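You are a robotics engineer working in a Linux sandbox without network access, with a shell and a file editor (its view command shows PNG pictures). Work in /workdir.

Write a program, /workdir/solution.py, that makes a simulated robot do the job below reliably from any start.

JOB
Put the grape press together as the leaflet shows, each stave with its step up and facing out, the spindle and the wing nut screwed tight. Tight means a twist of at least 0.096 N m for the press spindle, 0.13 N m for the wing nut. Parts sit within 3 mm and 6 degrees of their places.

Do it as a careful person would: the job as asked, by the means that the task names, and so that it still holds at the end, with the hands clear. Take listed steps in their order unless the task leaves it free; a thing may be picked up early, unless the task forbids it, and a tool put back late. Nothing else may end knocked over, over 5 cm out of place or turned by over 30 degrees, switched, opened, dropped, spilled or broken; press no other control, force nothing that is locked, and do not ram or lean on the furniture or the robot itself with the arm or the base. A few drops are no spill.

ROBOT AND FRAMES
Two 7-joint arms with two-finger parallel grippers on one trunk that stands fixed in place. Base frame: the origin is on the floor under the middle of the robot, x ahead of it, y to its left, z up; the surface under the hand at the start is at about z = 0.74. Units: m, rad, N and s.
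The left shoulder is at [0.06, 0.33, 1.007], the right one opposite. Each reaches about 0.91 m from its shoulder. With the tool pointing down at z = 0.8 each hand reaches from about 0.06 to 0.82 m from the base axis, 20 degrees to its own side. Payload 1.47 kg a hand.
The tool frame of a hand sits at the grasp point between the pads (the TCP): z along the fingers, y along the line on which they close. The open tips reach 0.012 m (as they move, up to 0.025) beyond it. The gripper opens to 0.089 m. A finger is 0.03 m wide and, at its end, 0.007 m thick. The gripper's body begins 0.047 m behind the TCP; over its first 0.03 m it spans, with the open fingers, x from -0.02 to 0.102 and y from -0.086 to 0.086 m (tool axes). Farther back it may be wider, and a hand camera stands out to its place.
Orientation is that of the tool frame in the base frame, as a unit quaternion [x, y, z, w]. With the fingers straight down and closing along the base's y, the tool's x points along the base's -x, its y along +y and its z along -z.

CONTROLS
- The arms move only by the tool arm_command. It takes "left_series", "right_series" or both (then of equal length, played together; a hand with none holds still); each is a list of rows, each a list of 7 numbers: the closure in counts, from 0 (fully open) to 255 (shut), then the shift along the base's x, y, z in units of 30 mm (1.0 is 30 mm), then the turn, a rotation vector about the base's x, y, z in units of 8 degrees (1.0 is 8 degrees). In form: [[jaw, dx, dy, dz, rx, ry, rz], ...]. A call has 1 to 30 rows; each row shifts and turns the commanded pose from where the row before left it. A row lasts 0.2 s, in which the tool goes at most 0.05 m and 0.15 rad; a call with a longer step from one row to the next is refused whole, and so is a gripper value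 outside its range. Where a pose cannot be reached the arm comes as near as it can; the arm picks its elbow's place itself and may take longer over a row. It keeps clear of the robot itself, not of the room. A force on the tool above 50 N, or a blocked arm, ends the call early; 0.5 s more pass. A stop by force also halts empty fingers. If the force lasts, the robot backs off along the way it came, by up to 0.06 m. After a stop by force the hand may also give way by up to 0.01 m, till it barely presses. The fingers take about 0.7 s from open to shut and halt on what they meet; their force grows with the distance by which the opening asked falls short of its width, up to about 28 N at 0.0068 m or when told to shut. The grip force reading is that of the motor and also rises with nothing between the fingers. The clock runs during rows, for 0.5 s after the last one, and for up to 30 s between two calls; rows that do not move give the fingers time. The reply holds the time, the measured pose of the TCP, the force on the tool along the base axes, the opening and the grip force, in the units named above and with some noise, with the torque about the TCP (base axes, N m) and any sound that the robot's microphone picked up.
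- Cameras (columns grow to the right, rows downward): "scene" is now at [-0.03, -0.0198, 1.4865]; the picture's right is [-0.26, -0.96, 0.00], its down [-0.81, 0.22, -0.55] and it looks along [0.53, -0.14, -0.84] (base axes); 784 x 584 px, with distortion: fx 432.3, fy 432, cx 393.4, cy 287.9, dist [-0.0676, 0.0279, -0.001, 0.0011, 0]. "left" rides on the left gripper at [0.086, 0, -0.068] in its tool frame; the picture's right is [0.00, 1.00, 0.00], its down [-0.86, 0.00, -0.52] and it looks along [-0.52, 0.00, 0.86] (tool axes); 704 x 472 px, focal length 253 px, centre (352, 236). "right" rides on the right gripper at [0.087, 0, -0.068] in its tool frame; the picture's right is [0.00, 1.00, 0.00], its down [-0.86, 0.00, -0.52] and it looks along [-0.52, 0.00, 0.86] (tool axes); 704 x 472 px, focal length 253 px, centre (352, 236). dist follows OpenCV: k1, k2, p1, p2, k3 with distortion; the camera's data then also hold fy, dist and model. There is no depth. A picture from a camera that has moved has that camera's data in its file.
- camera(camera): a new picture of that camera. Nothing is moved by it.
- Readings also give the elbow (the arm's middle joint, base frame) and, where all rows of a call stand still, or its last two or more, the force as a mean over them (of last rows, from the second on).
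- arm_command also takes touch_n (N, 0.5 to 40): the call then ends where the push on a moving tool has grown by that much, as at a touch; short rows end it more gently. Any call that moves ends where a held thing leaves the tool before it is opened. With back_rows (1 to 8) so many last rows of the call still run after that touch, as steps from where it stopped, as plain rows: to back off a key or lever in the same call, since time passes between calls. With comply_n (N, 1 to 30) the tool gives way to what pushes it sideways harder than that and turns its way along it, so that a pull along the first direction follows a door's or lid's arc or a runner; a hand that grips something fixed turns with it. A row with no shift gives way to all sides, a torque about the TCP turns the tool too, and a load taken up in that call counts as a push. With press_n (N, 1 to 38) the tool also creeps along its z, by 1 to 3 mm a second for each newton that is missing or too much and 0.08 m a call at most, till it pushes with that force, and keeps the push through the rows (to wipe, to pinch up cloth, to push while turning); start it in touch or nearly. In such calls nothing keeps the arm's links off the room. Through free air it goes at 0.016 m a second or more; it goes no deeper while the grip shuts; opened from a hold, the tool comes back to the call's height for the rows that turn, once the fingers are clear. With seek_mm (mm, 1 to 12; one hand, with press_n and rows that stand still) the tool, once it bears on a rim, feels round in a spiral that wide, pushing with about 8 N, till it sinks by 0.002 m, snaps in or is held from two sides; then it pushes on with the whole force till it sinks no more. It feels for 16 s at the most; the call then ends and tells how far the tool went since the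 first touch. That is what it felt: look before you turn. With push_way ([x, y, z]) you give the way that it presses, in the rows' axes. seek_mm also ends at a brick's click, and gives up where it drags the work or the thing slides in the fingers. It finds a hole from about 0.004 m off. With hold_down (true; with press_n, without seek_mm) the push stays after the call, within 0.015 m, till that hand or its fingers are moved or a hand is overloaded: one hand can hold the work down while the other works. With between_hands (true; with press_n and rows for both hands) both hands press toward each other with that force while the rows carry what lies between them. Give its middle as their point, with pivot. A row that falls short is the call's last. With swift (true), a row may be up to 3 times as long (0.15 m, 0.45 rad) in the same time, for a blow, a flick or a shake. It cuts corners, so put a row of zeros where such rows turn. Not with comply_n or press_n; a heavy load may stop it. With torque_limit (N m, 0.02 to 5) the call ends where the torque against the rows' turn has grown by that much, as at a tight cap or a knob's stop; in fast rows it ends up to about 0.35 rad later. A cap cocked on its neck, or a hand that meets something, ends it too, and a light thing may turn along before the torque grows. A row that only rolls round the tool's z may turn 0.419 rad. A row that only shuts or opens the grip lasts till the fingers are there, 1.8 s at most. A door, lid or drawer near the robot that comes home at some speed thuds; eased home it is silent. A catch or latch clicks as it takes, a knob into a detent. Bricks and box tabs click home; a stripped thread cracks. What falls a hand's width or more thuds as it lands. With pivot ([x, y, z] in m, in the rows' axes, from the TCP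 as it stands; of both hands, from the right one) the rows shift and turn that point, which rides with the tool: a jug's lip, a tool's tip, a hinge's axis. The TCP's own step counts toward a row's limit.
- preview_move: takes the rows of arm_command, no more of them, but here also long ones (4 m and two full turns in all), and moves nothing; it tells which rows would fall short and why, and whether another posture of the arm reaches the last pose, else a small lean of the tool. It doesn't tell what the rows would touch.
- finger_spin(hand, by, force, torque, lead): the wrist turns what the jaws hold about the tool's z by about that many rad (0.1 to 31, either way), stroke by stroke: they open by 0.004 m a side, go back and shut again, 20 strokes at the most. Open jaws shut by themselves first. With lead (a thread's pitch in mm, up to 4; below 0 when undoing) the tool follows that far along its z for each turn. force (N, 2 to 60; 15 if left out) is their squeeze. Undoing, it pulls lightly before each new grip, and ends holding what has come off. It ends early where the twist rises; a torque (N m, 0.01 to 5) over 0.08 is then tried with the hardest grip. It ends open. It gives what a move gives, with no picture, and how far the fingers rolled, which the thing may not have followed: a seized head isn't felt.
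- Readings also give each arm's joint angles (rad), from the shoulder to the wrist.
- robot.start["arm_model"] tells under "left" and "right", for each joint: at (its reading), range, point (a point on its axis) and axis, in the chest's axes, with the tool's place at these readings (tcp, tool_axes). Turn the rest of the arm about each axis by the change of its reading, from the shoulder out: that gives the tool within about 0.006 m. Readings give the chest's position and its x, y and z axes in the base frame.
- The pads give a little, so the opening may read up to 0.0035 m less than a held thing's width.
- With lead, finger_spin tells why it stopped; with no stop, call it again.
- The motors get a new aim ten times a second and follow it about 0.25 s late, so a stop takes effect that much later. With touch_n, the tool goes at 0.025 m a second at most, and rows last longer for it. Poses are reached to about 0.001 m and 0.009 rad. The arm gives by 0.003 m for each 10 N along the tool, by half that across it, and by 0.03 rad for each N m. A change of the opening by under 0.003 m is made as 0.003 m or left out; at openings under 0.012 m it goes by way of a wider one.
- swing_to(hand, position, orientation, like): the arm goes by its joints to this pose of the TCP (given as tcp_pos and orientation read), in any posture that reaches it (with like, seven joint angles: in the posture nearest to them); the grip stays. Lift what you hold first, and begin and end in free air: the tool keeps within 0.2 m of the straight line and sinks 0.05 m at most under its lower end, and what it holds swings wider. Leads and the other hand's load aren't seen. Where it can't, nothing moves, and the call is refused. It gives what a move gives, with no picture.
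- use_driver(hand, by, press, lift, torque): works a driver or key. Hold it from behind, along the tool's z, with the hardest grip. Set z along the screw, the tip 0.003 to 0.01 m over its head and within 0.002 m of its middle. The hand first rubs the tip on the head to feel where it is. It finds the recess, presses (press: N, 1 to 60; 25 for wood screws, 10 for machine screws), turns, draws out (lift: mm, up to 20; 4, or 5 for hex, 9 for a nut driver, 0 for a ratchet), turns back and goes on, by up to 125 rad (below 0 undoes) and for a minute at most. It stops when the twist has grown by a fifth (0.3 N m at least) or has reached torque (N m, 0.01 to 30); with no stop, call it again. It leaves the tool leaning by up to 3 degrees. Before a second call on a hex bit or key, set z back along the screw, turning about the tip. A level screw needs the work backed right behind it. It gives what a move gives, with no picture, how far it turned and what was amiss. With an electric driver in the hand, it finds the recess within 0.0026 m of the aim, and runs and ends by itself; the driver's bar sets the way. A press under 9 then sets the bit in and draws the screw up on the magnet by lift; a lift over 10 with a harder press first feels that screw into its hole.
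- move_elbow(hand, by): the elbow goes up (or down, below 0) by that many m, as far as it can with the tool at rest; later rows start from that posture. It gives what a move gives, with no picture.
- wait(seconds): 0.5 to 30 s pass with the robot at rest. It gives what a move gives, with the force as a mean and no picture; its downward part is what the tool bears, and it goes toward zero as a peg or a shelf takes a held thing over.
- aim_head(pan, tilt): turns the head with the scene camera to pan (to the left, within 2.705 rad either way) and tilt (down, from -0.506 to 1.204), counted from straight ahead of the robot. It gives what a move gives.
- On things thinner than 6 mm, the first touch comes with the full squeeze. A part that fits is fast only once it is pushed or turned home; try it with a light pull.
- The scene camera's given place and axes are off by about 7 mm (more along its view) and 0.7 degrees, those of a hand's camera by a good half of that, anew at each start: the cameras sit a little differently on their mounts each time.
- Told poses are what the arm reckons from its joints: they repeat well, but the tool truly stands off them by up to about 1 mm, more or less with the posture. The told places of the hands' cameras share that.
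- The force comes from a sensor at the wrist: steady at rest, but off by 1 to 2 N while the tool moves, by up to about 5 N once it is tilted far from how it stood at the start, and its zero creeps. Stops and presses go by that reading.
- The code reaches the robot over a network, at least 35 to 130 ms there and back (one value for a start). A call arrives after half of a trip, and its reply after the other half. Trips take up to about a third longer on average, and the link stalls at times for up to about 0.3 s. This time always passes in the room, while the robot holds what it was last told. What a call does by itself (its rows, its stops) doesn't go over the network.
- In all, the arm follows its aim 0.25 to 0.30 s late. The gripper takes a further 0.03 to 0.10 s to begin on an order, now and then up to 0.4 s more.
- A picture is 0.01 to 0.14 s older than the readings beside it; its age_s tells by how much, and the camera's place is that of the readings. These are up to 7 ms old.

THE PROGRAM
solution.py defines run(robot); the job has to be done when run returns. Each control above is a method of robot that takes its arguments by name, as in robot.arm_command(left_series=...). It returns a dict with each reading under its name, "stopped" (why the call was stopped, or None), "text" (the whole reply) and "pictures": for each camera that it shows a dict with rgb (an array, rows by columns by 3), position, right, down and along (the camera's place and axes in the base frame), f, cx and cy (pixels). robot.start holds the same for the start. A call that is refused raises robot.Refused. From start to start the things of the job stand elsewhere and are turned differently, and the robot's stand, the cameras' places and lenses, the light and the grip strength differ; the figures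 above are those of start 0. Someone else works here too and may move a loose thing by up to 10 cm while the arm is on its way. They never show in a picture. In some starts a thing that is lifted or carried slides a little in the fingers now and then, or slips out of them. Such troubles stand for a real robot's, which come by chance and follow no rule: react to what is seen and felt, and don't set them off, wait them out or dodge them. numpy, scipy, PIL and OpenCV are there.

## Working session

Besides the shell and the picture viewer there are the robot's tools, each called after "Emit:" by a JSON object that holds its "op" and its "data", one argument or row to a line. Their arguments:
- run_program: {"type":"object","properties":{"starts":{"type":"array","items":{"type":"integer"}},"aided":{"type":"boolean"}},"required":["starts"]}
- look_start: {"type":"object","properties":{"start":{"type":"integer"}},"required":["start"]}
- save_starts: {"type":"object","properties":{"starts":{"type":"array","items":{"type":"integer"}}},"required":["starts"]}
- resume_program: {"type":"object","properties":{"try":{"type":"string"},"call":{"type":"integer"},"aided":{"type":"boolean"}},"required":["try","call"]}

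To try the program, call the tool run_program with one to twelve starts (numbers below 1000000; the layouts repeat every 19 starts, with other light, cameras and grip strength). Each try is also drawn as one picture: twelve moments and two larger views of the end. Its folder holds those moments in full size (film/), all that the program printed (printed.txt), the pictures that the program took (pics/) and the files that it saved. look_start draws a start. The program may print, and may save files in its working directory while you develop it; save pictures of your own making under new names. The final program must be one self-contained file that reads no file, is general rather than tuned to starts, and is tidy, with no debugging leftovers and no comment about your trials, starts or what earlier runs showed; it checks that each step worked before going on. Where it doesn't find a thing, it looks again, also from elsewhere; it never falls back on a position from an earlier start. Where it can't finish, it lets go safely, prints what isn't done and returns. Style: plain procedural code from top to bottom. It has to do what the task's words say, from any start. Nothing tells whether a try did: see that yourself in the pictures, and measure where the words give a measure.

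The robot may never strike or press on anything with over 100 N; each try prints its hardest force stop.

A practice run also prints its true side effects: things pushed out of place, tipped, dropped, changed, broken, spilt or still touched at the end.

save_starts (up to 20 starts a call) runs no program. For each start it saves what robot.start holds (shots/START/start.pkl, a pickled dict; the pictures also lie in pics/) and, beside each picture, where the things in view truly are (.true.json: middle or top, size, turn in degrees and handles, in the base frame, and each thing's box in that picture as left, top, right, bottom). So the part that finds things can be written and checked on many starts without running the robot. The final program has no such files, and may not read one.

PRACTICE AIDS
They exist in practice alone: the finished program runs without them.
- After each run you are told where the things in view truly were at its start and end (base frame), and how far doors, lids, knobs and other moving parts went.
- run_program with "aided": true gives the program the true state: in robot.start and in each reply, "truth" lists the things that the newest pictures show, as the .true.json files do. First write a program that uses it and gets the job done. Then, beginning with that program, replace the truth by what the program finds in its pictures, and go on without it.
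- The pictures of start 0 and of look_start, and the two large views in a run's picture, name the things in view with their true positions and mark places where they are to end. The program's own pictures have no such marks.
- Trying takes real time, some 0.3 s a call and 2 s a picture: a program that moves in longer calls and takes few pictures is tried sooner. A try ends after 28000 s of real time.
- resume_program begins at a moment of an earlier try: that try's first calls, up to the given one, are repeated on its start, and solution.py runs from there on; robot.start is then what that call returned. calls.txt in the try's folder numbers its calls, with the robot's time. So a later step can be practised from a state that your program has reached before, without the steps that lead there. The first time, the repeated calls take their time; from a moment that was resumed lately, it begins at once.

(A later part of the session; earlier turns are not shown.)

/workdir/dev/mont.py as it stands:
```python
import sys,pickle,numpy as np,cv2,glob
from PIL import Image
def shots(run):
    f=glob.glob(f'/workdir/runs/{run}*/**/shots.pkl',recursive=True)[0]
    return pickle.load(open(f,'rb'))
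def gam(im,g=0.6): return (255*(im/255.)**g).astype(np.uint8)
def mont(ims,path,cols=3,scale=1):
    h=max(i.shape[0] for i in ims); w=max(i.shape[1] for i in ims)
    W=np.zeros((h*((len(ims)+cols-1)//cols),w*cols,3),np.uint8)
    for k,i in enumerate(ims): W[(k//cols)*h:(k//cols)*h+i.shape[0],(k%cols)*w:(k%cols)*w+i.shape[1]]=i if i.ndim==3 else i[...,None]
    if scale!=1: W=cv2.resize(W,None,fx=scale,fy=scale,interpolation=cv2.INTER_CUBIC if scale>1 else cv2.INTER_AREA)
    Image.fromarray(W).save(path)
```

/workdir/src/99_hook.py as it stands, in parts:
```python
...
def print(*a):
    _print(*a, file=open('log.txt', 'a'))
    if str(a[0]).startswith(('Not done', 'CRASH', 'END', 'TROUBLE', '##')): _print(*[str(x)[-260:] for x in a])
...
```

View /workdir/runs/027_start121/film.png

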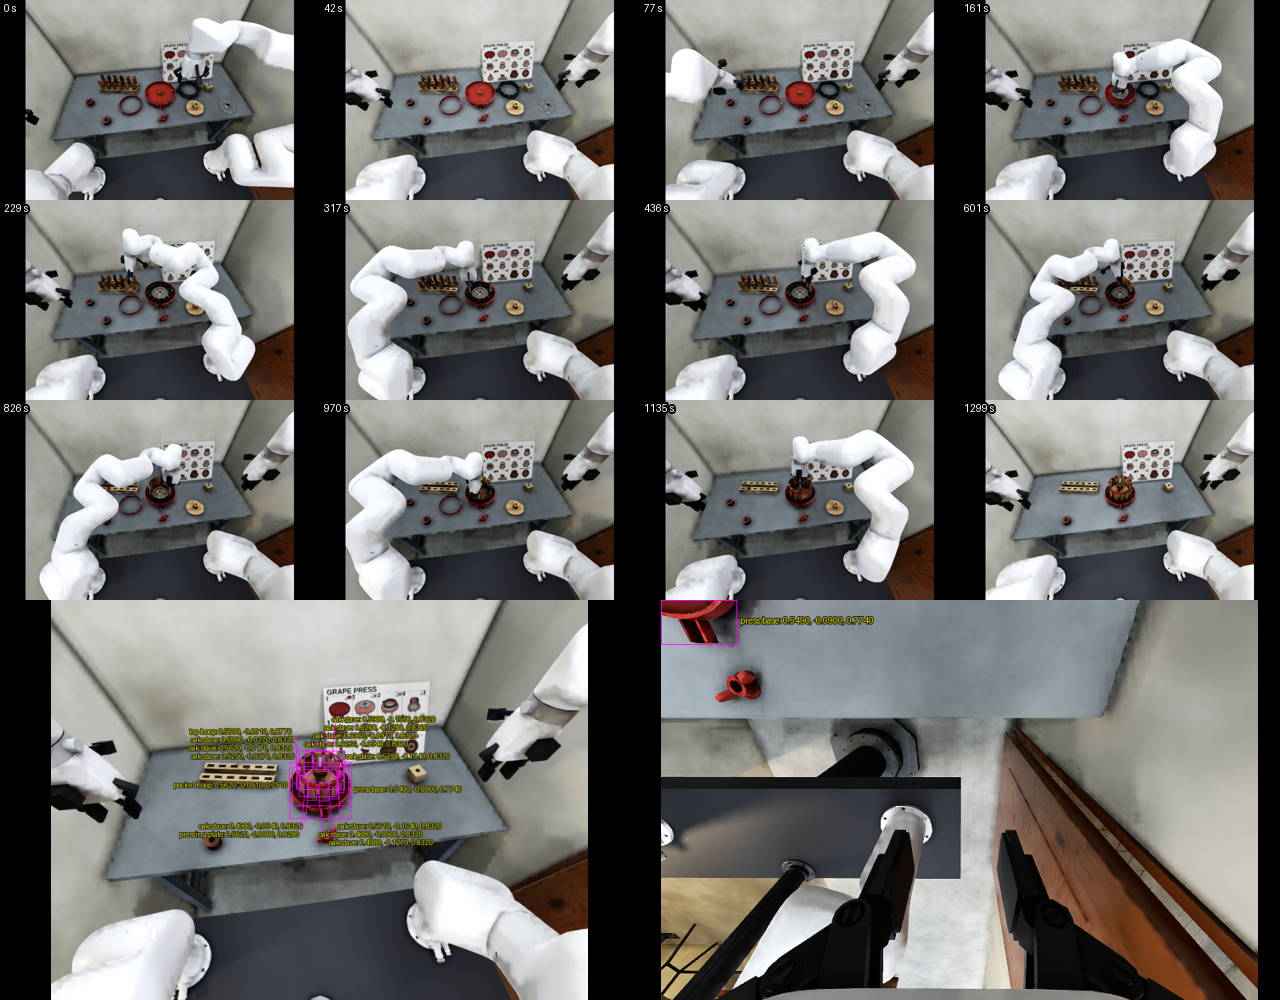

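```bash
cd /workdir; awk '/STEP 01/,/STEP 03/' runs/027_start121/log.txt | cut -c1-170 | head -70; grep -h "SET" runs/027_start121/log.txt; awk '/STEP 16/,/STEP 17/' runs/027_start121/log.txt | cut -c1-150 | tail -22
```

```text
STEP 01 the drain disc  call 67 cpu 49
 c68 134 r travel/swing [409.3 -570.2 939.8|79.1 t0.2] F[-0.2, -0.1, 0.2] T[0.0, -0.03, -0.01] w88.8 
 c69 136 r sight/travel [409.2 -570.0 844.9|79.0 t0.2] F[-0.3, 0.0, 0.3] T[0.0, -0.04, 0.0] w88.8 
 c70 138 r sight/set_jaws [409.2 -570.0 844.8|79.0 t0.2] F[-0.2, -0.1, 0.3] T[0.01, -0.03, 0.0] w60.8 
   FIT v71 sight/refit drain disc [409.5 -570.6 741.0|5.2 t0.0] q0.69 moved [0.2 0.4 -0.0|1.1 t0.0]
 c72 140 r fetch/grasp [409.6 -570.6 809.9|80.0 t0.2] F[-0.5, -0.1, 0.3] T[0.02, -0.07, -0.01] w60.8 
 c73 142 r fetch/grasp [409.7 -571.1 780.2|80.0 t0.2] F[-0.3, 0.0, 0.2] T[0.01, -0.05, 0.0] w60.8 
 c74 144 r fetch/grasp [409.6 -570.9 770.2|80.0 t0.2] F[-0.3, -0.1, 0.4] T[0.02, -0.05, 0.0] w60.8 
 c75 145 r grasp/set_jaws [409.6 -571.0 770.3|80.0 t0.2] F[-0.5, 0.0, 0.3] T[0.0, -0.07, 0.0] w41.2 
 c76 147 r grasp/rise [409.4 -570.6 790.1|80.0 t0.1] F[-0.3, 0.1, -1.0] T[-0.02, -0.04, -0.01] w41.2 
 c77 149 r bring/travel [409.6 -570.3 949.3|80.0 t0.2] F[-0.2, 0.0, -1.1] T[0.0, -0.04, 0.0] w41.2 
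 c78 151 r travel/swing [562.2 -89.4 948.8|150.0 t0.3] F[-0.4, -0.1, -1.2] T[0.02, -0.06, -0.01] w41.2 
 c79 153 r bring/travel [562.1 -90.6 856.4|150.0 t0.3] F[-0.4, -0.3, -0.9] T[0.05, -0.06, -0.01] w41.2 
  HELD drain disc [-0.4 -0.6  0.3] tilt 0.1
   FIT v80 bring/see_press press [561.9 -90.4 740.5|-0.0 t0.0] q0.92 moved [0.4 -0.4 -0.5|0.0 t0.0]
 c81 156 r put_on/set_in [562.2 -90.0 834.1|150.0 t0.3] F[-0.3, -0.3, -1.1] T[0.04, -0.04, -0.01] w41.2 
 c82 158 r put_on/set_in [562.2 -89.9 834.2|150.0 t0.3] F[-0.4, -0.1, -1.0] T[0.01, -0.05, -0.01] w41.2 
 c83 161 r sink/rise [562.1 -90.0 826.1|150.1 t0.3] F[-0.3, 0.1, -1.1] T[-0.01, -0.03, -0.01] w41.2 ['stopped in row 13 (right hand): TOUCH']
 c84 162 r set_in/rise [562.1 -90.0 831.6|150.0 t0.3] F[-0.5, 0.0, -1.1] T[0.01, -0.07, -0.01] w41.2 
 c85 163 r put_on/set_in [561.2 -89.2 832.1|150.1 t0.3] F[-0.2, -0.1, -1.1] T[0.01, -0.03, -0.01] w41.2 
 c86 166 r sink/rise [561.6 -89.1 826.1|150.0 t0.3] F[-0.1, -0.2, 0.4] T[0.03, -0.04, 0.0] w41.2 ['stopped in row 11 (right hand): TOUCH']
 c87 167 r set_in/rise [561.2 -89.2 831.8|150.1 t0.3] F[-0.4, 0.0, -1.0] T[0.0, -0.06, -0.02] w41.2 
 c88 169 r put_on/set_in [563.2 -89.8 831.9|150.0 t0.3] F[-0.5, 0.0, -1.1] T[0.0, -0.07, 0.0] w41.2 
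 c89 173 r sink/rise [563.4 -89.9 818.5|150.0 t0.3] F[-0.3, -0.1, -0.9] T[0.01, -0.04, -0.01] w41.2 
 c90 175 r sink/rise [563.9 -89.9 810.1|150.0 t0.2] F[-1.3, -1.5, 2.1] T[0.14, -0.12, -0.04] w41.2 
  SET drain disc right calls 10 off [-1.6  0.8  0. ]
 c91 176 r let_go/set_jaws [563.6 -89.7 808.9|150.0 t0.2] F[-0.4, -0.2, 0.3] T[0.03, -0.06, 0.0] w50.8 
 c92 178 r let_go/rise [563.5 -89.9 833.3|150.0 t0.2] F[-0.6, -0.2, 0.4] T[0.03, -0.08, -0.01] w50.8 
 c93 179 r put_on/confirm [563.3 -90.2 883.6|150.0 t0.2] F[-0.5, 0.1, 0.2] T[0.0, -0.07, 0.0] w50.8 
   FIT v94 confirm/see_press press [561.7 -90.3 740.5|-0.0 t0.0] q0.90 moved [-0.2 0.1 -0.6|-0.0 t0.0]
   FIT v94 stands_at/refit drain disc [562.8 -90.2 780.3|77.7 t0.0] q0.94 moved [0.1 -0.2 -0.1|2.7 t0.0]
STEP 02 the pocket hoop  call 94 cpu 50
 c95 181 r sight/travel [562.5 -90.2 940.6|150.0 t0.2] F[-0.2, -0.2, 0.3] T[0.04, -0.02, 0.0] w50.8 
 c96 183 r travel/swing [529.2 -359.9 940.4|119.7 t0.2] F[-0.5, -0.1, 0.1] T[0.02, -0.06, -0.01] w50.8 
 c97 186 r sight/travel [529.4 -361.5 844.5|119.7 t0.2] F[-0.4, 0.1, 0.5] T[-0.01, -0.05, 0.0] w50.8 
 c98 187 r sight/set_jaws [529.3 -361.5 844.5|119.7 t0.2] F[-0.4, 0.1, 0.3] T[-0.01, -0.05, -0.01] w39.6 
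   FIT v99 sight/refit pocket hoop [594.2 -325.3 740.9|-0.4 t0.0] q0.93 moved [0.1 0.4 -0.1|-0.1 t0.0]
 c100 189 r fetch/grasp [529.3 -362.2 809.8|119.6 t0.2] F[-0.5, 0.2, 0.4] T[-0.01, -0.07, -0.01] w39.6 
 c101 191 r fetch/grasp [529.0 -362.3 779.2|119.6 t0.2] F[-0.3, 0.1, 0.4] T[-0.01, -0.06, 0.0] w39.6 
 c102 193 r fetch/grasp [529.5 -362.3 770.0|119.6 t0.2] F[-0.5, 0.1, 0.4] T[-0.01, -0.07, 0.0] w39.6 
 c103 195 r grasp/set_jaws [529.4 -362.3 770.0|119.6 t0.2] F[-0.8, -0.4, 0.4] T[-0.22, -0.1, -0.09] w20.0 
 c104 196 r grasp/rise [528.8 -361.7 789.2|119.6 t0.1] F[-0.6, 0.0, -3.1] T[-0.12, 0.13, -0.01] w20.0 
 c105 198 r bring/travel [529.2 -362.6 949.3|119.5 t0.1] F[-0.4, 0.1, -3.1] T[-0.13, 0.14, 0.0] w20.0 
 c106 201 r travel/swing [497.7 -128.9 948.9|119.7 t0.0] F[-0.3, 0.1, -3.0] T[-0.13, 0.16, 0.0] w20.0 
 c107 204 r bring/travel [497.5 -127.9 869.7|119.7 t0.0] F[-0.6, 0.0, -2.9] T[-0.11, 0.12, 0.01] w20.0 
  HELD pocket hoop [ 0.2 -0.5  0.2] tilt 0.1
   FIT v108 bring/see_press press [561.5 -90.3 741.0|-0.0 t0.0] q0.83 moved [-0.2 -0.0 -0.0|0.0 t0.0]
 c109 208 r put_on/set_in [497.4 -128.0 847.4|119.7 t0.0] F[-0.5, 0.0, -2.9] T[-0.11, 0.13, 0.0] w20.0 
 c110 209 r put_on/set_in [497.4 -127.1 847.1|119.7 t0.0] F[-0.5, -0.2, -2.9] T[-0.08, 0.13, 0.0] w20.0 
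 c111 213 r sink/rise [497.6 -127.5 832.3|119.7 t0.1] F[0.2, -0.2, -2.9] T[-0.12, 0.12, 0.03] w20.0 
 c112 217 r sink/rise [497.5 -127.3 809.8|119.8 t0.3] F[-1.1, 0.1, 1.3] T[-0.33, -0.18, -0.06] w20.0 
  SET pocket hoop right calls 4 off [ 0.   0.  -0.4]
 c113 219 r let_go/set_jaws [497.4 -127.6 809.8|119.8 t0.3] F[-0.6, -0.3, 0.1] T[0.04, -0.09, 0.0] w29.6 
 c114 221 r let_go/rise [497.9 -126.5 833.7|119.8 t0.3] F[-0.6, 0.0, 0.1] T[0.01, -0.08, 0.0] w29.6 
 c115 222 r put_on/confirm [497.7 -127.2 883.2|119.8 t0.3] F[-0.3, 0.1, 0.2] T[0.0, -0.03, 0.0] w29.6 
   FIT v116 confirm/see_press press [561.5 -90.4 740.7|-0.0 t0.0] q0.86 moved [-0.0 -0.1 -0.3|-0.0 t0.0]
   FIT v116 stands_at/refit pocket hoop [561.4 -90.7 780.8|-0.2 t0.0] q0.96 moved [-0.1 -0.4 0.1|-0.2 t0.0]
STEP 03 the back staves -90 call 116 cpu 52
  SET drain disc right calls 10 off [-1.6  0.8  0. ]
  SET pocket hoop right calls 4 off [ 0.   0.  -0.4]
  SET stave right calls 4 off [ 0.4 -0.3  0.4]
  SET stave left calls 49 off [ 0.7  1.  -0.1]
  SET stave right calls 7 off [ 1.4 -0.2 -0.4]
  SET stave left calls 13 off [ 1.3  0.8 -0.1]
  SET stave right calls 4 off [0.3 0.1 0. ]
  SET stave left calls 10 off [ 0.3 -0.3 -0.2]
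  SET stave left calls 13 off [ 1.3  0.5 -0.3]
  SET stave left calls 19 off [-1.3  0.3 -2.1]
  SET stave left calls 10 off [ 1.5  0.2 -0. ]
  SET stave left calls 7 off [-0.8 -0.3  0.1]
  SET stave left calls 4 off [ 0.6 -0.1 -0.1]
  SET stave left calls 4 off [ 0.4 -0.6  0.1]
  SET stave left calls 7 off [ 0.8 -0.2 -0.2]
  SET stave left calls 7 off [ 0.8 -0.  -0.2]
  SET top hoop left calls 4 off [ 0.1 -0.  -1.3]
  SET spindle right calls 4 off [-0.   0.7  0.4]
  SET pressing plate right calls 4 off [ 0.2  0.4 -1.6]
  SET block left calls 7 off [ 0.4 -1.1  4.2]
 c613 1154 r screw_down/set_jaws [561.3 -89.8 912.7|-15.2 t0.3] F[-2.2, 0.6, 0.2] T[-0.07, -0.31, -0.02] w30.4 
 c614 1157 r screw_in_spindle/screw_down [561.3 -90.3 912.5|164.8 t0.2] F[-2.0, 0.7, 0.2] T[-0.07, -0.29, -0.01] w30.4 
 c615 1159 r screw_down/set_jaws [561.5 -89.9 912.9|164.9 t0.3] F[-1.2, 2.1, 0.8] T[-0.05, -0.3, -0.01] w16.0 
 c616 1162 r stroke/turn [563.1 -90.7 912.0|-15.1 t0.3] F[1.8, 2.0, 0.8] T[-0.12, -0.45, -0.01] w16.0 
 c617 1164 r screw_down/set_jaws [563.2 -90.6 912.0|-15.1 t0.3] F[-2.1, 0.8, 0.1] T[-0.09, -0.32, -0.02] w30.4 
 c618 1167 r screw_in_spindle/screw_down [561.0 -90.7 911.5|164.7 t0.2] F[-2.0, 0.6, 0.4] T[-0.06, -0.29, -0.02] w30.4 
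 c619 1169 r screw_down/set_jaws [561.0 -90.0 911.6|164.8 t0.3] F[-0.9, 3.2, 0.3] T[-0.06, -0.34, -0.01] w16.0 
 c620 1172 r stroke/turn [563.3 -90.6 910.6|-15.1 t0.5] F[4.2, 2.5, 0.1] T[-0.16, -0.43, -0.01] w16.0 
 c621 1174 r screw_down/set_jaws [563.4 -90.6 910.6|-15.1 t0.4] F[-2.0, 0.8, 0.2] T[-0.08, -0.29, -0.01] w30.4 
 c622 1176 r screw_in_spindle/screw_down [560.2 -90.5 909.5|164.8 t0.2] F[-2.0, 0.7, 0.1] T[-0.07, -0.29, -0.01] w30.4 
 c623 1178 r screw_down/set_jaws [561.2 -90.0 909.5|164.8 t0.1] F[0.3, 2.1, 0.2] T[-0.03, -0.28, -0.01] w16.0 
 c624 1180 r stroke/turn [562.3 -89.8 909.1|72.0 t0.5] F[-1.7, 0.8, 0.6] T[-0.01, -0.36, -0.03] w16.0 ['stopped in row 8 (right hand): the torque grew
 c625 1181 r stroke/turn [562.4 -89.6 909.1|68.4 t0.3] F[-1.4, 1.2, 0.2] T[-0.06, -0.26, 0.03] w15.6 
 c626 1182 r stroke/turn [562.6 -89.3 909.1|64.2 t0.5] F[-1.4, 1.7, 0.1] T[-0.06, -0.3, 0.03] w15.6 
 c627 1184 r stroke/turn [562.7 -89.1 909.2|60.3 t0.5] F[-1.6, 1.3, 0.4] T[-0.09, -0.27, 0.06] w15.6 
 c628 1185 r stroke/turn [562.8 -89.1 909.2|56.3 t0.5] F[-1.4, 0.8, 0.2] T[-0.1, -0.26, 0.08] w15.6 
 c629 1186 r stroke/turn [562.7 -89.1 909.2|52.3 t0.6] F[0.8, 0.9, 0.3] T[-0.09, -0.3, 0.14] w15.6 
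 c630 1187 r stroke/turn [562.8 -89.3 909.1|48.4 t0.6] F[0.6, 1.0, 0.2] T[-0.07, -0.36, 0.15] w15.6 
 c631 1188 r stroke/turn [562.8 -89.3 909.2|44.3 t0.5] F[1.0, 1.2, 0.2] T[-0.06, -0.32, 0.15] w15.6 
 c632 1190 r let_go/set_jaws [561.9 -89.3 909.0|44.3 t0.5] F[-1.8, 0.9, 0.4] T[-0.11, -0.26, -0.01] w26.0 
 c633 1191 r let_go/rise [561.9 -89.5 933.9|44.3 t0.5] F[-1.8, 1.1, 0.2] T[-0.13, -0.27, -0.01] w26.0 
STEP 17 the pressing plate  call 633 cpu 67
```

```bash
cd /workdir; cat dev/t22.py; cat dev/t.py
```

```text
exec(open('/workdir/dev/t.py').read())
V=loadrun(sys.argv[1]); ns=[int(a) for a in sys.argv[2:]]
keys=sorted(V)
ims=[gam(V[n]['rgb'],0.6) for n in ns]
rows=[np.hstack(ims[i:i+2]) for i in range(0,len(ims),2)]
cv2.imwrite('/workdir/pics/m.png',np.vstack(rows)[...,::-1]); print(keys)
import sys,glob,pickle,json,time
sys.path.insert(0,'/workdir/dev')
from mont import shots,gam,mont
exec(''.join(open(f).read() for f in sorted(glob.glob('/workdir/src/*.py')) if not f.endswith('99_hook.py')))
np.set_printoptions(suppress=True,linewidth=170,precision=2)
CAM=pose_of([0.0865,0,-0.068]); _a=np.arcsin(0.5185); CAM[:3,:3]=np.array([[0,1,0],[-np.cos(_a),0,-np.sin(_a)],[-np.sin(_a),0,np.cos(_a)]]).T
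def load(run):
    s=shots(run)
    for h in ('left','right'):
        cs=[c for c in s if c['hand']==h]
        if not cs: continue
        Ts=[]
        for c in cs:
            T=pose_of(c['tcp']); T[:3,:3]=Rotation.from_quat(c['quat']).as_matrix(); Ts.append(inverse(T)@told_camera(c))
        T=np.median(Ts,0); T[:3,:3]=Rotation.from_matrix(T[:3,:3]).as_matrix()
        state[h]=dict(camera=T,mount=np.zeros(6))
    V=[]
    for c in s:
        if c['hand']=='scene': continue
        v=make_view(c['hand'],c,c['w']); v['name']=c['name']; v['rgb']=c['rgb']; V.append(v)
    return V,s[0].get('T')
def show(v,part,pose,half=None,k=4,solids=(),found=True):
    e=moved(pose,part['edges']); px=project(v,e[:,:3])
    vis=in_picture(v,px)&~hidden(v,e[:,:3],[*v['solids'],*moved_solids(pose,part['solids']),*solids])
    q=px[vis] if vis.any() else px
    c=(q.min(0)+q.max(0))/2; half=half or int((q.max(0)-q.min(0)).max()/2+10)
    x0,y0=int(c[0]-half),int(c[1]-half); 
    if k is None or k>20: k=(k or 500)/(2*half)
    M=np.array([[k,0,-k*x0],[0,k,-k*y0]],float)
    im=cv2.warpAffine(gam(v['rgb'],0.6),M,(int(2*half*k),int(2*half*k)),flags=cv2.INTER_CUBIC)
    for p in px[vis]: cv2.circle(im,(int(round((p[0]-x0)*k*8)),int(round((p[1]-y0)*k*8))),8,(0,255,0),-1,cv2.LINE_AA,3)
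    return im
def residuals(items,part):
    """items: (view,pose,mount,solids). Per edge group: offset along the level normal and in z (mm)."""
    for gi,g in enumerate(part['groups']):
        A=[];b=[];nv=0;nc=0
        sub=dict(part,edges=g)
        for v,pose,mount,sol in items:
            state[v['hand']]['mount']=mount
            m=match(v,sub,pose,2,sol); nv+=m['visible']; nc+=m['close']
            if not len(m['points']): continue
            idx=[np.argmin(abs(g[:,:3]-p).sum(1)) for p in m['points']]; t=g[idx,3:]
            n=np.c_[t[:,1],-t[:,0],0*t[:,0]]; z=np.tile([0,0,1.],(len(t),1))
            if abs(t[0,2])>0.9: n=np.tile([1.,0,0],(len(t),1)); z=np.tile([0,1.,0],(len(t),1))
            f=lambda d:((project(v,carry(pose,m['points']+d))-m['pixels'])*m['normals']).sum(1)
            e=f(0); A.append(np.c_[f(n*1e-3)-e,f(z*1e-3)-e]); b.append(-e)
        if not A: print(gi,'none'); continue
        A=np.vstack(A); b=np.concatenate(b); x=np.zeros(2)
        for _ in range(20):
            w=1/(1+((A@x-b)/0.4)**2); x=np.linalg.solve(A.T@(A*w[:,None])+np.eye(2)*1e-1,A.T@(b*w))
        print(gi,'p0',g[0,:3]*1000,'out,z',x,'n',len(b),'vis',nv,'close %.2f'%(nc/max(nv,1)),'mad %.2f'%np.median(abs(A@x-b)))
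RUNS=['013_start19','013_start21']+['014_start%d'%k for k in (0,9,26,30,35,41)]
def profile(items,r,z,solids=(),reach=2.5,bins=180):
    part=shape([ring(r,z,bins)],solids); A=[];B=[]
    for v,pose,mount,sol in items:
        state[v['hand']]['mount']=mount; m=match(v,part,pose,reach,sol)
        if not len(m['points']): continue
        c=inverse(pose)@camera_of(v); d=np.c_[(m['pixels']-v['centre'])/v['f'],np.ones(len(m['pixels']))]@c[:3,:3].T
        P=c[:3,3]+d*((z-c[2,3])/d[:,2])[:,None]; A.append(np.arctan2(P[:,1],P[:,0])); B.append(np.hypot(P[:,0],P[:,1]))
    A=np.concatenate(A);B=np.concatenate(B); k=np.round(A/2/np.pi*bins).astype(int)%bins
    pr=np.array([np.median(B[k==i]) if (k==i).any() else np.nan for i in range(bins)]); pr[np.isnan(pr)]=np.nanmean(pr)
    F=np.fft.rfft(pr-pr.mean())/bins*2; top=np.argsort(-abs(F))[:3]
    print('mean %.2f'%(pr.mean()*1e3),[(int(n),round(abs(F[n])*1e3,2),round(-np.degrees(np.angle(F[n]))/max(n,1),1)) for n in top],'min %.2f max %.2f'%(pr.min()*1e3,pr.max()*1e3))
    return pr
def tune(make,x,items,slack,rounds=4):
    """items: list of [views,pose,mount,solids]; fits geometry parameters (mm) with a free pose per item."""
    names=list(x); v0=np.array([x[n] for n in names],float)
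    mk=lambda v:make(**{n:a*1e-3 for n,a in zip(names,v)})
    for it in range(rounds):
        part=mk(v0); D=[(mk(v0+np.eye(len(v0))[i]*1e-4)['edges'][:,:3]-part['edges'][:,:3])/1e-4 for i in range(len(v0))]
        from scipy.spatial import cKDTree
        tree=cKDTree(part['edges'][:,:3]); N=np.eye(len(v0))*3.; g=np.zeros(len(v0)); Q=[]
        for I in items:
            vs,p,m,sol=I; state[vs[0]['hand']]['mount']=m; p,q=fit(vs,part,p,slack,sol,reaches=(2.5,2,1.5)); I[1]=p; Q.append(q); rows=[];es=[]
            for v in vs:
                mm=match(v,part,p,2,sol)
                if not len(mm['points']): continue
                idx=tree.query(mm['points'])[1]; f=lambda P:((project(v,carry(p,P))-mm['pixels'])*mm['normals']).sum(1)
                e=f(mm['points']); rows.append(np.c_[np.array([(f(mm['points']+d[idx]*1e-2)-e)/1e-2 for d in D]).T,np.array([(f(carry(nudge(np.eye(6)[i]*1e-5),mm['points']))-e)/1e-5*slack[i] for i in range(6)]).T]); es.append(e)
            A=np.vstack(rows); e=np.concatenate(es); w=1/(1+(e/0.5)**2); H=A.T@(A*w[:,None]); b=A.T@(e*w); n=len(v0)
            C=np.linalg.inv(H[n:,n:]+np.eye(6)*0.36); N+=H[:n,:n]-H[:n,n:]@C@H[n:,:n]; g+=b[:n]-H[:n,n:]@C@b[n:]
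        v0=v0-1.5*np.linalg.solve(N,g)
    print({n:round(float(a),2) for n,a in zip(names,v0)},'q',np.array(Q))
    return mk(v0)
def loadrun(run):
    D=pickle.load(open(f'/workdir/runs/{run}/dev.pkl','rb')); V={}
    for d in D['views']:
        p=dict(d['picture']); p['rgb']=cv2.imdecode(p['rgb'],1); h=d['hand']
        state[h]=dict(camera=d['camera'],mount=d['mount'])
        v=make_view(h,p,d['w']); v.update(rgb=p['rgb'],dev=d); V[d['n']]=v
    return V
def use(v): state[v['hand']]=dict(camera=v['dev']['camera'],mount=v['dev']['mount'],table=0.74); return v
def fitted(v,name,k=-1): return [f for f in v['dev']['fits'] if f[0]==name][k][1]
def at(run,n,D={}):
    """Restores the state of the step that view n belongs to."""
    if run not in D: D[run]=pickle.load(open(f'/workdir/runs/{run}/dev.pkl','rb'))['snaps']
    k=max(k for k in D[run] if k[0]<n); state.update(pickle.loads(D[run][k]))
    known={p['name']:p for p in globals().values() if isinstance(p,dict) and 'sparse' in p}
    state['built']=[(known[p['name']],s) for p,s in state['built']]
    for th in state['loose']: th['part']=known.get(th['part']['name'],th['part']) if 'rack' not in th['part']['name'] else th['part']
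    return k
```

```bash
cd /workdir; awk '/STEP 20/,0' runs/027_start123/log.txt | cut -c1-230 | head -32; grep -B8 -A3 "stopped on its way up" runs/027_start123/log.txt | cut -c1-230; echo; awk '/STEP 16/,0' runs/027_start124/log.txt | cut -c1-230 | head -30
```

```text
STEP 20 the wing nut  call 629 cpu 69
 c630 1198 l travel/swing [250.0 97.9 977.1|-121.8 t0.3] F[-0.4, 0.0, -0.5] T[0.01, -0.08, -0.01] w60.8 
 c631 1200 l sight/travel [250.1 98.2 848.6|-121.8 t0.1] F[-0.5, -0.2, -0.2] T[0.03, -0.08, 0.0] w60.8 
 c632 1202 l sight/set_jaws [250.1 98.2 848.6|-121.8 t0.1] F[-0.6, -0.2, -0.4] T[0.03, -0.09, 0.0] w47.7 
   FIT v633 sight/refit wing nut [250.3 98.7 740.8|81.3 t0.0] q0.86 moved [-0.2 -0.2 0.1|-0.2 t0.0]
 c634 1203 l fetch/grasp [250.2 98.8 813.8|-121.4 t0.1] F[-0.5, -0.1, -0.3] T[0.01, -0.08, 0.0] w47.7 
 c635 1206 l fetch/grasp [250.3 98.7 783.9|-121.4 t0.1] F[-0.5, -0.4, -0.4] T[0.06, -0.09, 0.0] w47.7 
 c636 1208 l fetch/grasp [250.5 98.5 773.8|-121.4 t0.1] F[-0.6, -0.2, -0.3] T[0.03, -0.09, 0.0] w47.7 
 c637 1209 l grasp/set_jaws [250.5 98.5 773.8|-121.4 t0.1] F[-0.4, -0.1, -0.3] T[0.01, -0.06, 0.0] w27.5 
 c638 1211 l grasp/rise [250.8 98.4 793.4|-121.4 t0.1] F[-0.6, -0.1, -2.1] T[0.01, -0.1, -0.01] w27.5 
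 c639 1212 l bring/travel [250.2 98.7 963.2|-121.4 t0.3] F[-0.5, -0.3, -0.5] T[0.05, -0.09, -0.01] w0.0 ['heard: thud', 'stopped in row 7 (left hand): the held thing left the tool; the commanded pose is now the measured one']
TROUBLE c639 the wing nut slipped out of the fingers [250.2 98.7 963.2|-121.4 t0.3]
 c640 1214 l let_go/set_jaws [250.3 98.5 963.4|-121.4 t0.3] F[-0.5, -0.2, -0.4] T[0.03, -0.09, -0.01] w9.9 
 c641 1215 l let_go/rise [250.0 98.6 988.2|-121.4 t0.3] F[-0.5, -0.3, -0.5] T[0.05, -0.09, -0.01] w9.9 
STEP 20 the wing nut  call 641 cpu 69
 c642 1216 l travel/swing [250.1 98.4 976.8|-121.4 t0.1] F[-0.6, -0.2, -0.1] T[0.03, -0.1, -0.01] w9.9 
 c643 1219 l sight/travel [249.8 98.6 848.9|-121.4 t0.1] F[-0.6, -0.2, -0.3] T[0.03, -0.1, -0.01] w9.9 
 c644 1221 l sight/set_jaws [249.8 98.6 848.9|-121.4 t0.3] F[-0.6, -0.2, -0.2] T[0.03, -0.11, -0.01] w48.0 
   FIT v645 sight/refit wing nut [244.0 92.9 740.7|84.1 t0.0] q0.01 moved [0.2 0.4 -0.0|-0.2 t0.0]
 c646 1223 l survey/travel [250.0 98.4 977.3|-121.4 t0.3] F[-0.6, -0.2, -0.6] T[0.03, -0.11, -0.01] w48.0 
 c647 1225 l travel/swing [370.1 320.3 1051.3|0.4 t18.4] F[-0.6, -0.2, -0.5] T[0.03, -0.14, -0.02] w48.0 
   FIT v649 scan/refit wing nut [336.6 -64.5 740.7|-51.2 t0.0] q0.56 moved [-0.3 1.0 0.0|1.8 t0.0]
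 c650 1229 l travel/swing [503.6 260.1 1050.5|-0.3 t25.1] F[-0.4, -0.3, -0.4] T[0.06, -0.1, -0.01] w48.0 
   FIT v652 scan/refit wing nut [430.5 104.5 740.7|-15.3 t0.0] q0.73 moved [-0.4 2.1 -0.0|-1.3 t0.0]
   FIT v652 scan/refit wing nut [450.7 110.9 740.7|71.1 t0.0] q0.70 moved [-1.3 -0.8 0.0|-1.9 t0.0]
 c653 1234 l travel/swing [369.8 179.5 1050.8|0.0 t4.7] F[-0.3, -0.4, -0.4] T[0.07, -0.06, -0.01] w48.0 
 c656 1238 l travel/swing [423.5 420.2 1051.1|0.1 t25.0] F[-0.2, -0.5, -0.3] T[0.09, -0.07, 0.0] w48.0 
 c659 1242 l travel/swing [300.5 359.4 1100.6|-0.2 t0.2] F[-0.4, 0.0, -0.5] T[0.01, -0.06, -0.02] w48.0 
 c660 1244 r travel/swing [370.1 -400.2 1051.3|0.1 t18.3] F[-0.5, 0.3, 0.1] T[-0.06, -0.06, 0.0] w45.4 
 c663 1250 r travel/swing [369.9 -20.5 1050.7|-0.2 t10.1] F[-0.5, -0.2, 0.4] T[0.01, -0.06, 0.03] w45.4 
 c666 1254 r travel/swing [442.8 -281.5 1050.0|-0.1 t25.1] F[-0.3, 0.1, 0.1] T[-0.04, 0.0, 0.01] w45.4 
 c669 1258 r travel/swing [370.3 -280.4 1050.5|0.1 t4.6] F[0.3, 0.8, 0.5] T[-0.11, 0.04, 0.02] w45.4 
 c541 1027 r sight/set_jaws [311.3 -249.8 878.2|75.0 t0.1] F[-0.3, 0.1, 0.1] T[-0.03, -0.05, 0.02] w56.0 
   FIT v542 sight/refit pressing plate [310.8 -249.1 740.4|2.2 t0.0] q0.85 moved [-0.1 0.7 -0.0|2.2 t0.0]
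 c543 1029 r fetch/grasp [311.1 -249.1 842.9|77.2 t0.1] F[0.0, -0.4, 0.2] T[0.04, 0.01, 0.02] w56.0 
 c544 1031 r fetch/grasp [311.0 -249.0 812.6|77.1 t0.1] F[-0.4, 0.5, 0.4] T[-0.08, -0.04, 0.02] w56.0 
 c545 1033 r fetch/grasp [311.2 -249.0 802.8|77.1 t0.1] F[-0.1, 0.2, 0.5] T[-0.04, -0.01, 0.02] w56.0 
 c546 1034 r grasp/set_jaws [311.1 -249.0 802.8|77.1 t0.1] F[-0.4, -0.1, 0.4] T[0.02, -0.05, 0.03] w37.1 
 c547 1036 r grasp/rise [310.6 -249.2 822.7|77.1 t0.1] F[-0.1, 0.6, -1.3] T[-0.09, -0.01, 0.02] w37.1 
 c548 1038 r bring/travel [311.3 -249.4 1018.7|77.1 t0.2] F[0.2, 0.3, 0.5] T[-0.06, 0.03, 0.02] w13.1 ['heard: thud', 'stopped in row 8 (right hand): the held thing left the tool; the commanded pose is now the measured one']
TROUBLE c548 the right arm was stopped on its way up
 c549 1039 r travel/swing [311.3 -249.3 1018.5|77.1 t0.1] F[-0.2, 0.3, 0.7] T[-0.04, -0.02, 0.02] w0.0 
TROUBLE c549 the pressing plate slipped out of the fingers [311.3 -249.3 1018.5|77.1 t0.1]
 c550 1040 r let_go/set_jaws [311.3 -249.3 1018.5|77.1 t0.1] F[-0.1, 0.3, 0.7] T[-0.05, -0.01, 0.02] w9.9 

STEP 16 the spindle  call 511 cpu 52
 c512 944 l travel/swing [299.6 360.1 1100.2|0.0 t0.3] F[0.7, 1.4, 0.4] T[-0.2, 0.12, 0.01] w14.1 
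 c513 946 r travel/swing [526.0 -475.9 944.8|89.1 t0.2] F[-0.1, -0.6, -0.4] T[0.09, -0.02, 0.0] w29.7 
 c514 947 r sight/set_jaws [525.7 -477.1 944.8|89.1 t0.2] F[-0.3, -0.8, -0.4] T[0.12, -0.04, 0.0] w35.6 
   FIT v515 sight/refit spindle's stand [526.2 -477.5 739.5|-1.2 t0.0] q0.96 moved [0.3 0.2 -0.4|0.7 t0.0]
 c516 949 r fetch/grasp [526.4 -477.2 909.9|89.1 t0.2] F[0.0, -0.7, -0.2] T[0.09, 0.0, 0.0] w35.6 
 c517 951 r fetch/grasp [526.6 -477.4 879.8|89.1 t0.2] F[-0.1, -0.7, -0.4] T[0.1, -0.02, 0.0] w35.6 
 c518 953 r fetch/grasp [526.4 -477.2 869.3|89.1 t0.2] F[0.0, -0.6, -0.4] T[0.08, 0.01, 0.0] w35.6 
 c519 955 r grasp/set_jaws [526.4 -477.2 869.4|89.1 t0.2] F[0.2, -0.7, -0.2] T[0.09, 0.01, 0.0] w16.1 
 c520 957 r grasp/rise [526.4 -477.9 929.3|89.1 t0.2] F[-0.2, -0.6, -2.4] T[0.07, -0.03, -0.01] w16.1 
 c521 959 r bring/travel [526.2 -478.0 1042.6|89.0 t0.2] F[-0.2, -0.3, -2.4] T[0.04, -0.03, -0.01] w16.1 
 c522 961 r travel/swing [562.1 -40.8 1043.8|164.5 t0.6] F[0.0, -0.2, -0.6] T[0.03, 0.0, 0.0] w0.0 ['stopped (right hand): the held thing left the tool; the commanded pose is now the measured one']
TROUBLE c522 the spindle slipped out of the fingers [562.1 -40.8 1043.8|164.5 t0.6]
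 c523 962 r let_go/set_jaws [562.4 -41.9 1043.6|164.4 t0.6] F[-0.2, -0.6, -0.4] T[0.08, -0.03, 0.0] w9.9 
 c524 964 r let_go/rise [562.0 -41.9 1068.6|164.4 t0.6] F[0.0, -0.6, -0.4] T[0.1, 0.0, -0.01] w9.9 
STEP 16 the spindle  call 524 cpu 52
 c525 966 r travel/swing [525.6 -478.6 944.1|88.9 t0.1] F[-0.1, -0.9, -0.4] T[0.11, -0.01, 0.0] w9.9 
 c526 967 r sight/set_jaws [526.2 -477.9 944.7|88.9 t0.2] F[0.0, -0.6, -0.4] T[0.09, -0.01, -0.01] w36.1 
   FIT v527 sight/refit spindle's stand [525.7 -477.7 739.7|-1.3 t0.0] q0.86 moved [0.5 -0.2 -0.2|-0.1 t0.0]
 c528 969 r fetch/grasp [525.3 -477.7 909.6|88.9 t0.1] F[-0.3, -0.5, -0.2] T[0.07, -0.04, 0.0] w36.1 
 c529 971 r fetch/grasp [525.6 -478.0 879.6|88.9 t0.2] F[-0.2, -0.5, -0.3] T[0.07, -0.03, 0.0] w36.1 
 c530 973 r fetch/grasp [525.4 -478.0 869.7|88.9 t0.1] F[-0.3, -0.8, -0.3] T[0.12, -0.03, 0.01] w36.1 
 c531 974 r grasp/set_jaws [525.4 -478.0 869.7|88.9 t0.1] F[-0.3, -0.8, -0.3] T[0.12, -0.05, 0.01] w0.0 
TROUBLE c531 the spindle isn't between the fingers
 c532 976 r let_go/set_jaws [525.4 -478.0 869.7|88.9 t0.1] F[-0.3, -0.9, -0.3] T[0.14, -0.04, 0.01] w9.9 
 c533 977 r let_go/rise [526.3 -477.9 894.5|88.9 t0.2] F[0.0, -0.6, -0.4] T[0.08, 0.01, -0.01] w9.9 
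STEP 16 the spindle  call 533 cpu 52
 c534 979 r sight/travel [525.3 -477.9 939.7|88.9 t0.2] F[0.1, -0.5, -0.2] T[0.07, 0.0, -0.01] w9.9 
 c535 980 r travel/swing [526.0 -478.0 944.3|88.9 t0.2] F[-0.2, -0.7, -0.2] T[0.1, -0.03, -0.02] w9.9 
 c536 981 r sight/set_jaws [526.0 -478.0 944.3|88.9 t0.2] F[-0.2, -0.8, 0.0] T[0.12, -0.03, -0.01] w36.1 
```

View /workdir/runs/027_start123/film.png

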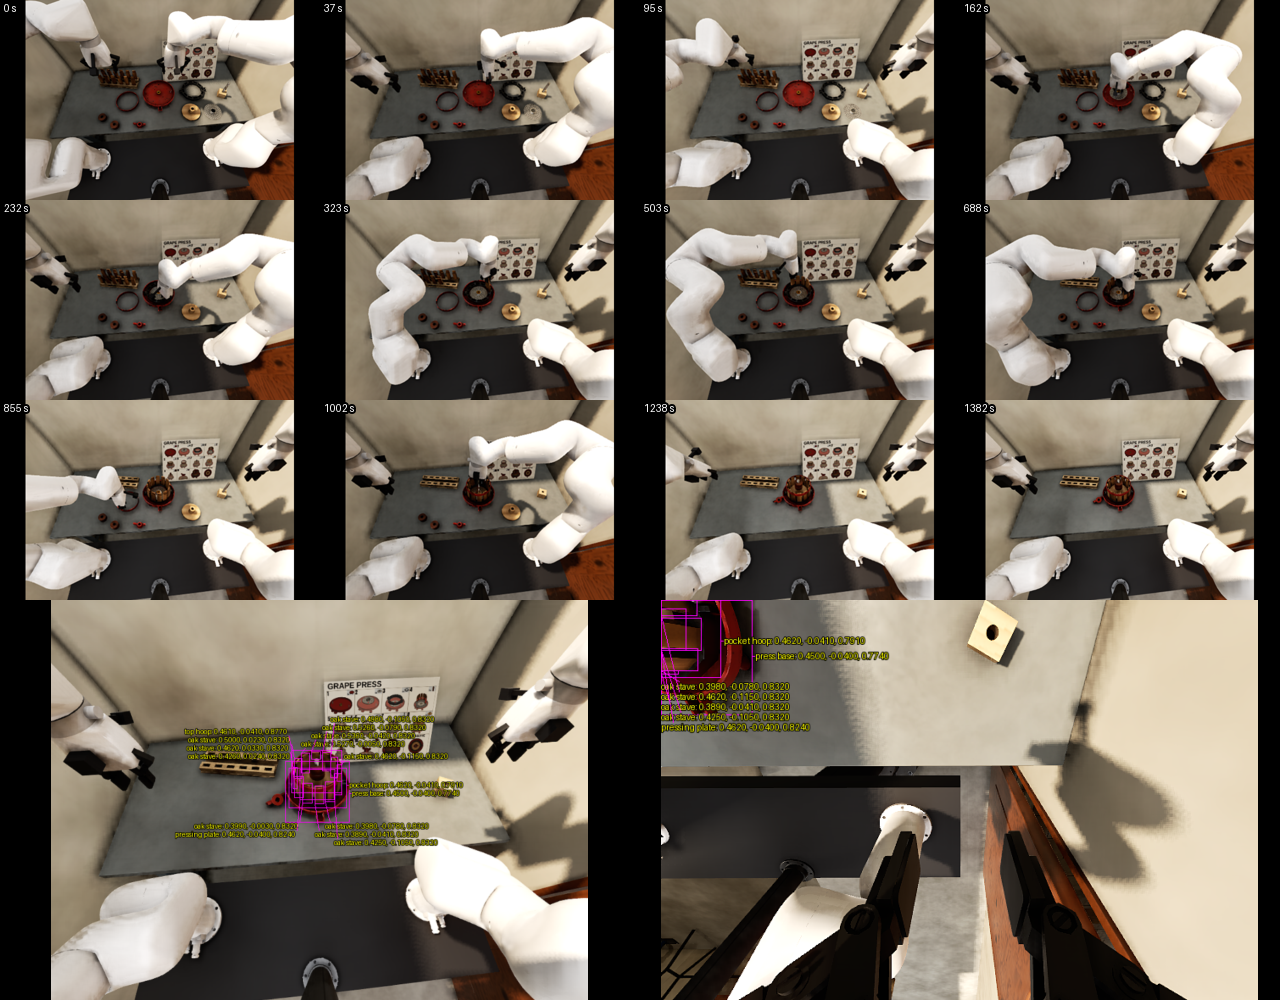

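View /workdir/runs/027_start124/film.png

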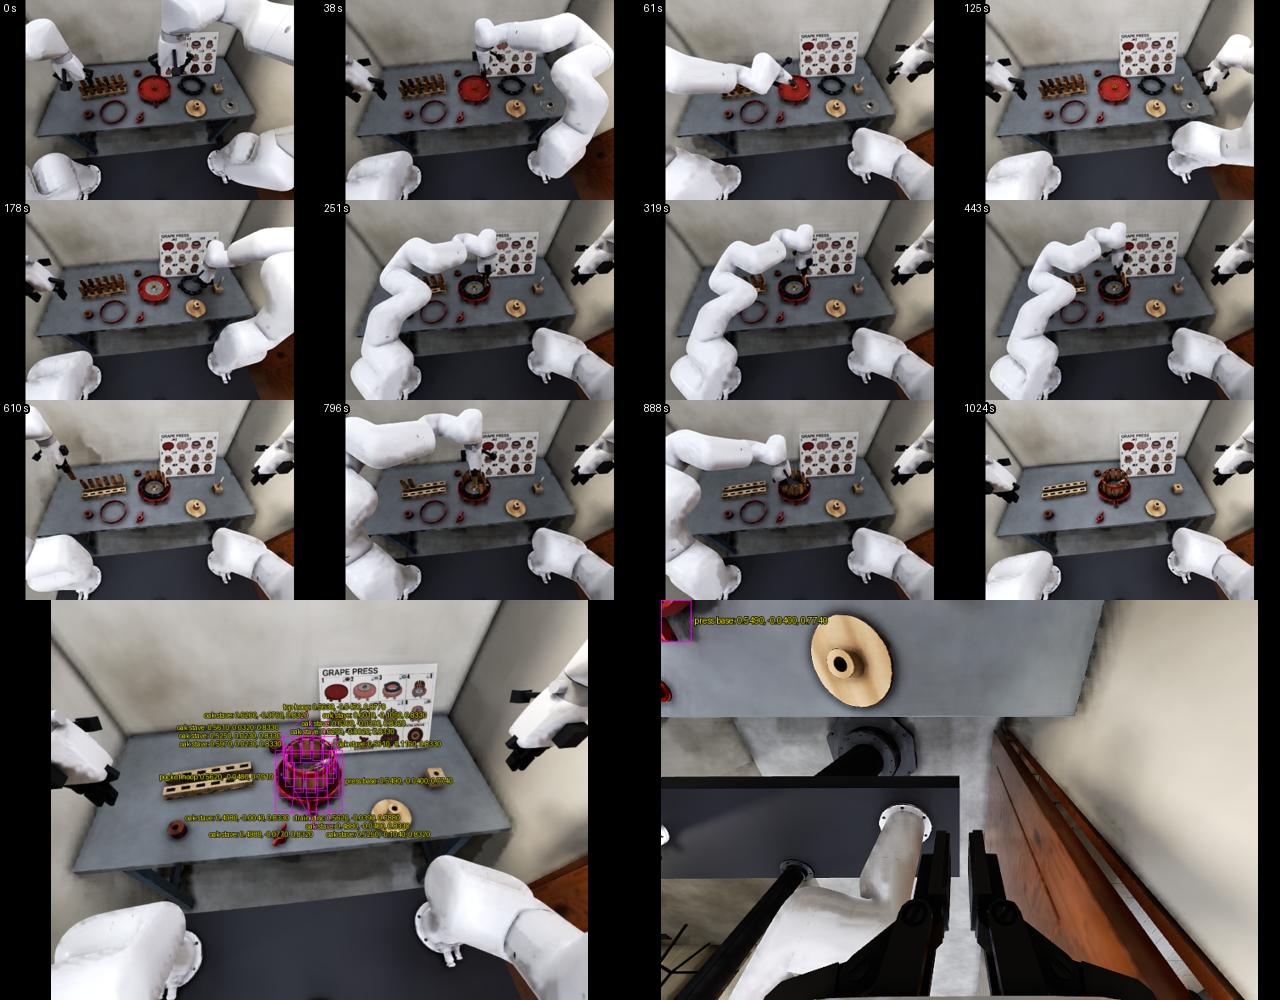

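```bash
cd /workdir; python3 - <<'E'
import re,glob,numpy as np
for f in sorted(glob.glob('/workdir/runs/02[57]_*/log.txt')):
    t=open(f).read()
    rim=[float(x) for x in re.findall(r'RIM \w+ (\S+)',t)]
    held=[(n,float(v.split()[2])) for n,v in re.findall(r'HELD (.*?) \[(.*?)\]',t)]
    sp=[float(v.split()[2]) for v in re.findall(r'SET spindle .*?\[(.*?)\]',t)]
    print(f.split('/')[3],[r for r in rim if abs(r)>1.8],[(n,z) for n,z in held if abs(z)>2.2],'sp',sp,re.findall(r'TROUBLE \w+ the (.*?) slipped',t))
E
python3 dev/t22.py 027_start123 649 652 655 664
```

```text
025_start100 [8.3] [('top hoop', 3.5)] sp [0.6] ['drain disc']
025_start101 [3.3] [('top hoop', 3.1)] sp [1.3] []
025_start102 [] [] sp [] []
025_start103 [] [('top hoop', 2.5)] sp [0.9] []
025_start104 [] [('top hoop', 3.0)] sp [0.9] []
025_start105 [] [] sp [0.8] []
025_start106 [-2.0] [('top hoop', 2.4)] sp [1.5] []
025_start107 [] [('top hoop', 3.2)] sp [1.1] []
025_start108 [2.2] [('top hoop', 11.8)] sp [1.1] []
025_start109 [] [('top hoop', 3.0)] sp [1.0] []
025_start112 [] [('top hoop', 2.7)] sp [1.6] []
025_start114 [] [('top hoop', 3.4)] sp [0.5] []
027_start120 [] [] sp [0.9] []
027_start121 [] [('top hoop', 3.6)] sp [0.4] []
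027_start122 [] [('top hoop', 2.4)] sp [1.0] []
027_start123 [6.9, 8.9, 2.7, 2.6] [('top hoop', 3.3)] sp [2.7] ['pressing plate', 'wing nut']
027_start124 [3.4, 3.4] [('top hoop', 4.6)] sp [] ['spindle']
027_start125 [] [('top hoop', 4.1)] sp [1.4] []
027_start126 [] [('top hoop', 3.1)] sp [0.8] []
027_start127 [3.1, 3.4, 2.3] [('top hoop', 3.0)] sp [28.3] ['top hoop']
027_start128 [] [] sp [1.1] []
027_start129 [] [('top hoop', 4.3)] sp [1.0] []
027_start130 [] [('top hoop', 2.7), ('block', -2.3)] sp [1.2] []
027_start131 [] [('top hoop', 3.1)] sp [1.5] []Traceback (most recent call last):
  File "/workdir/dev/t22.py", line 4, in <module>
    ims=[gam(V[n]['rgb'],0.6) for n in ns]
             ~^^^
KeyError: 664
```

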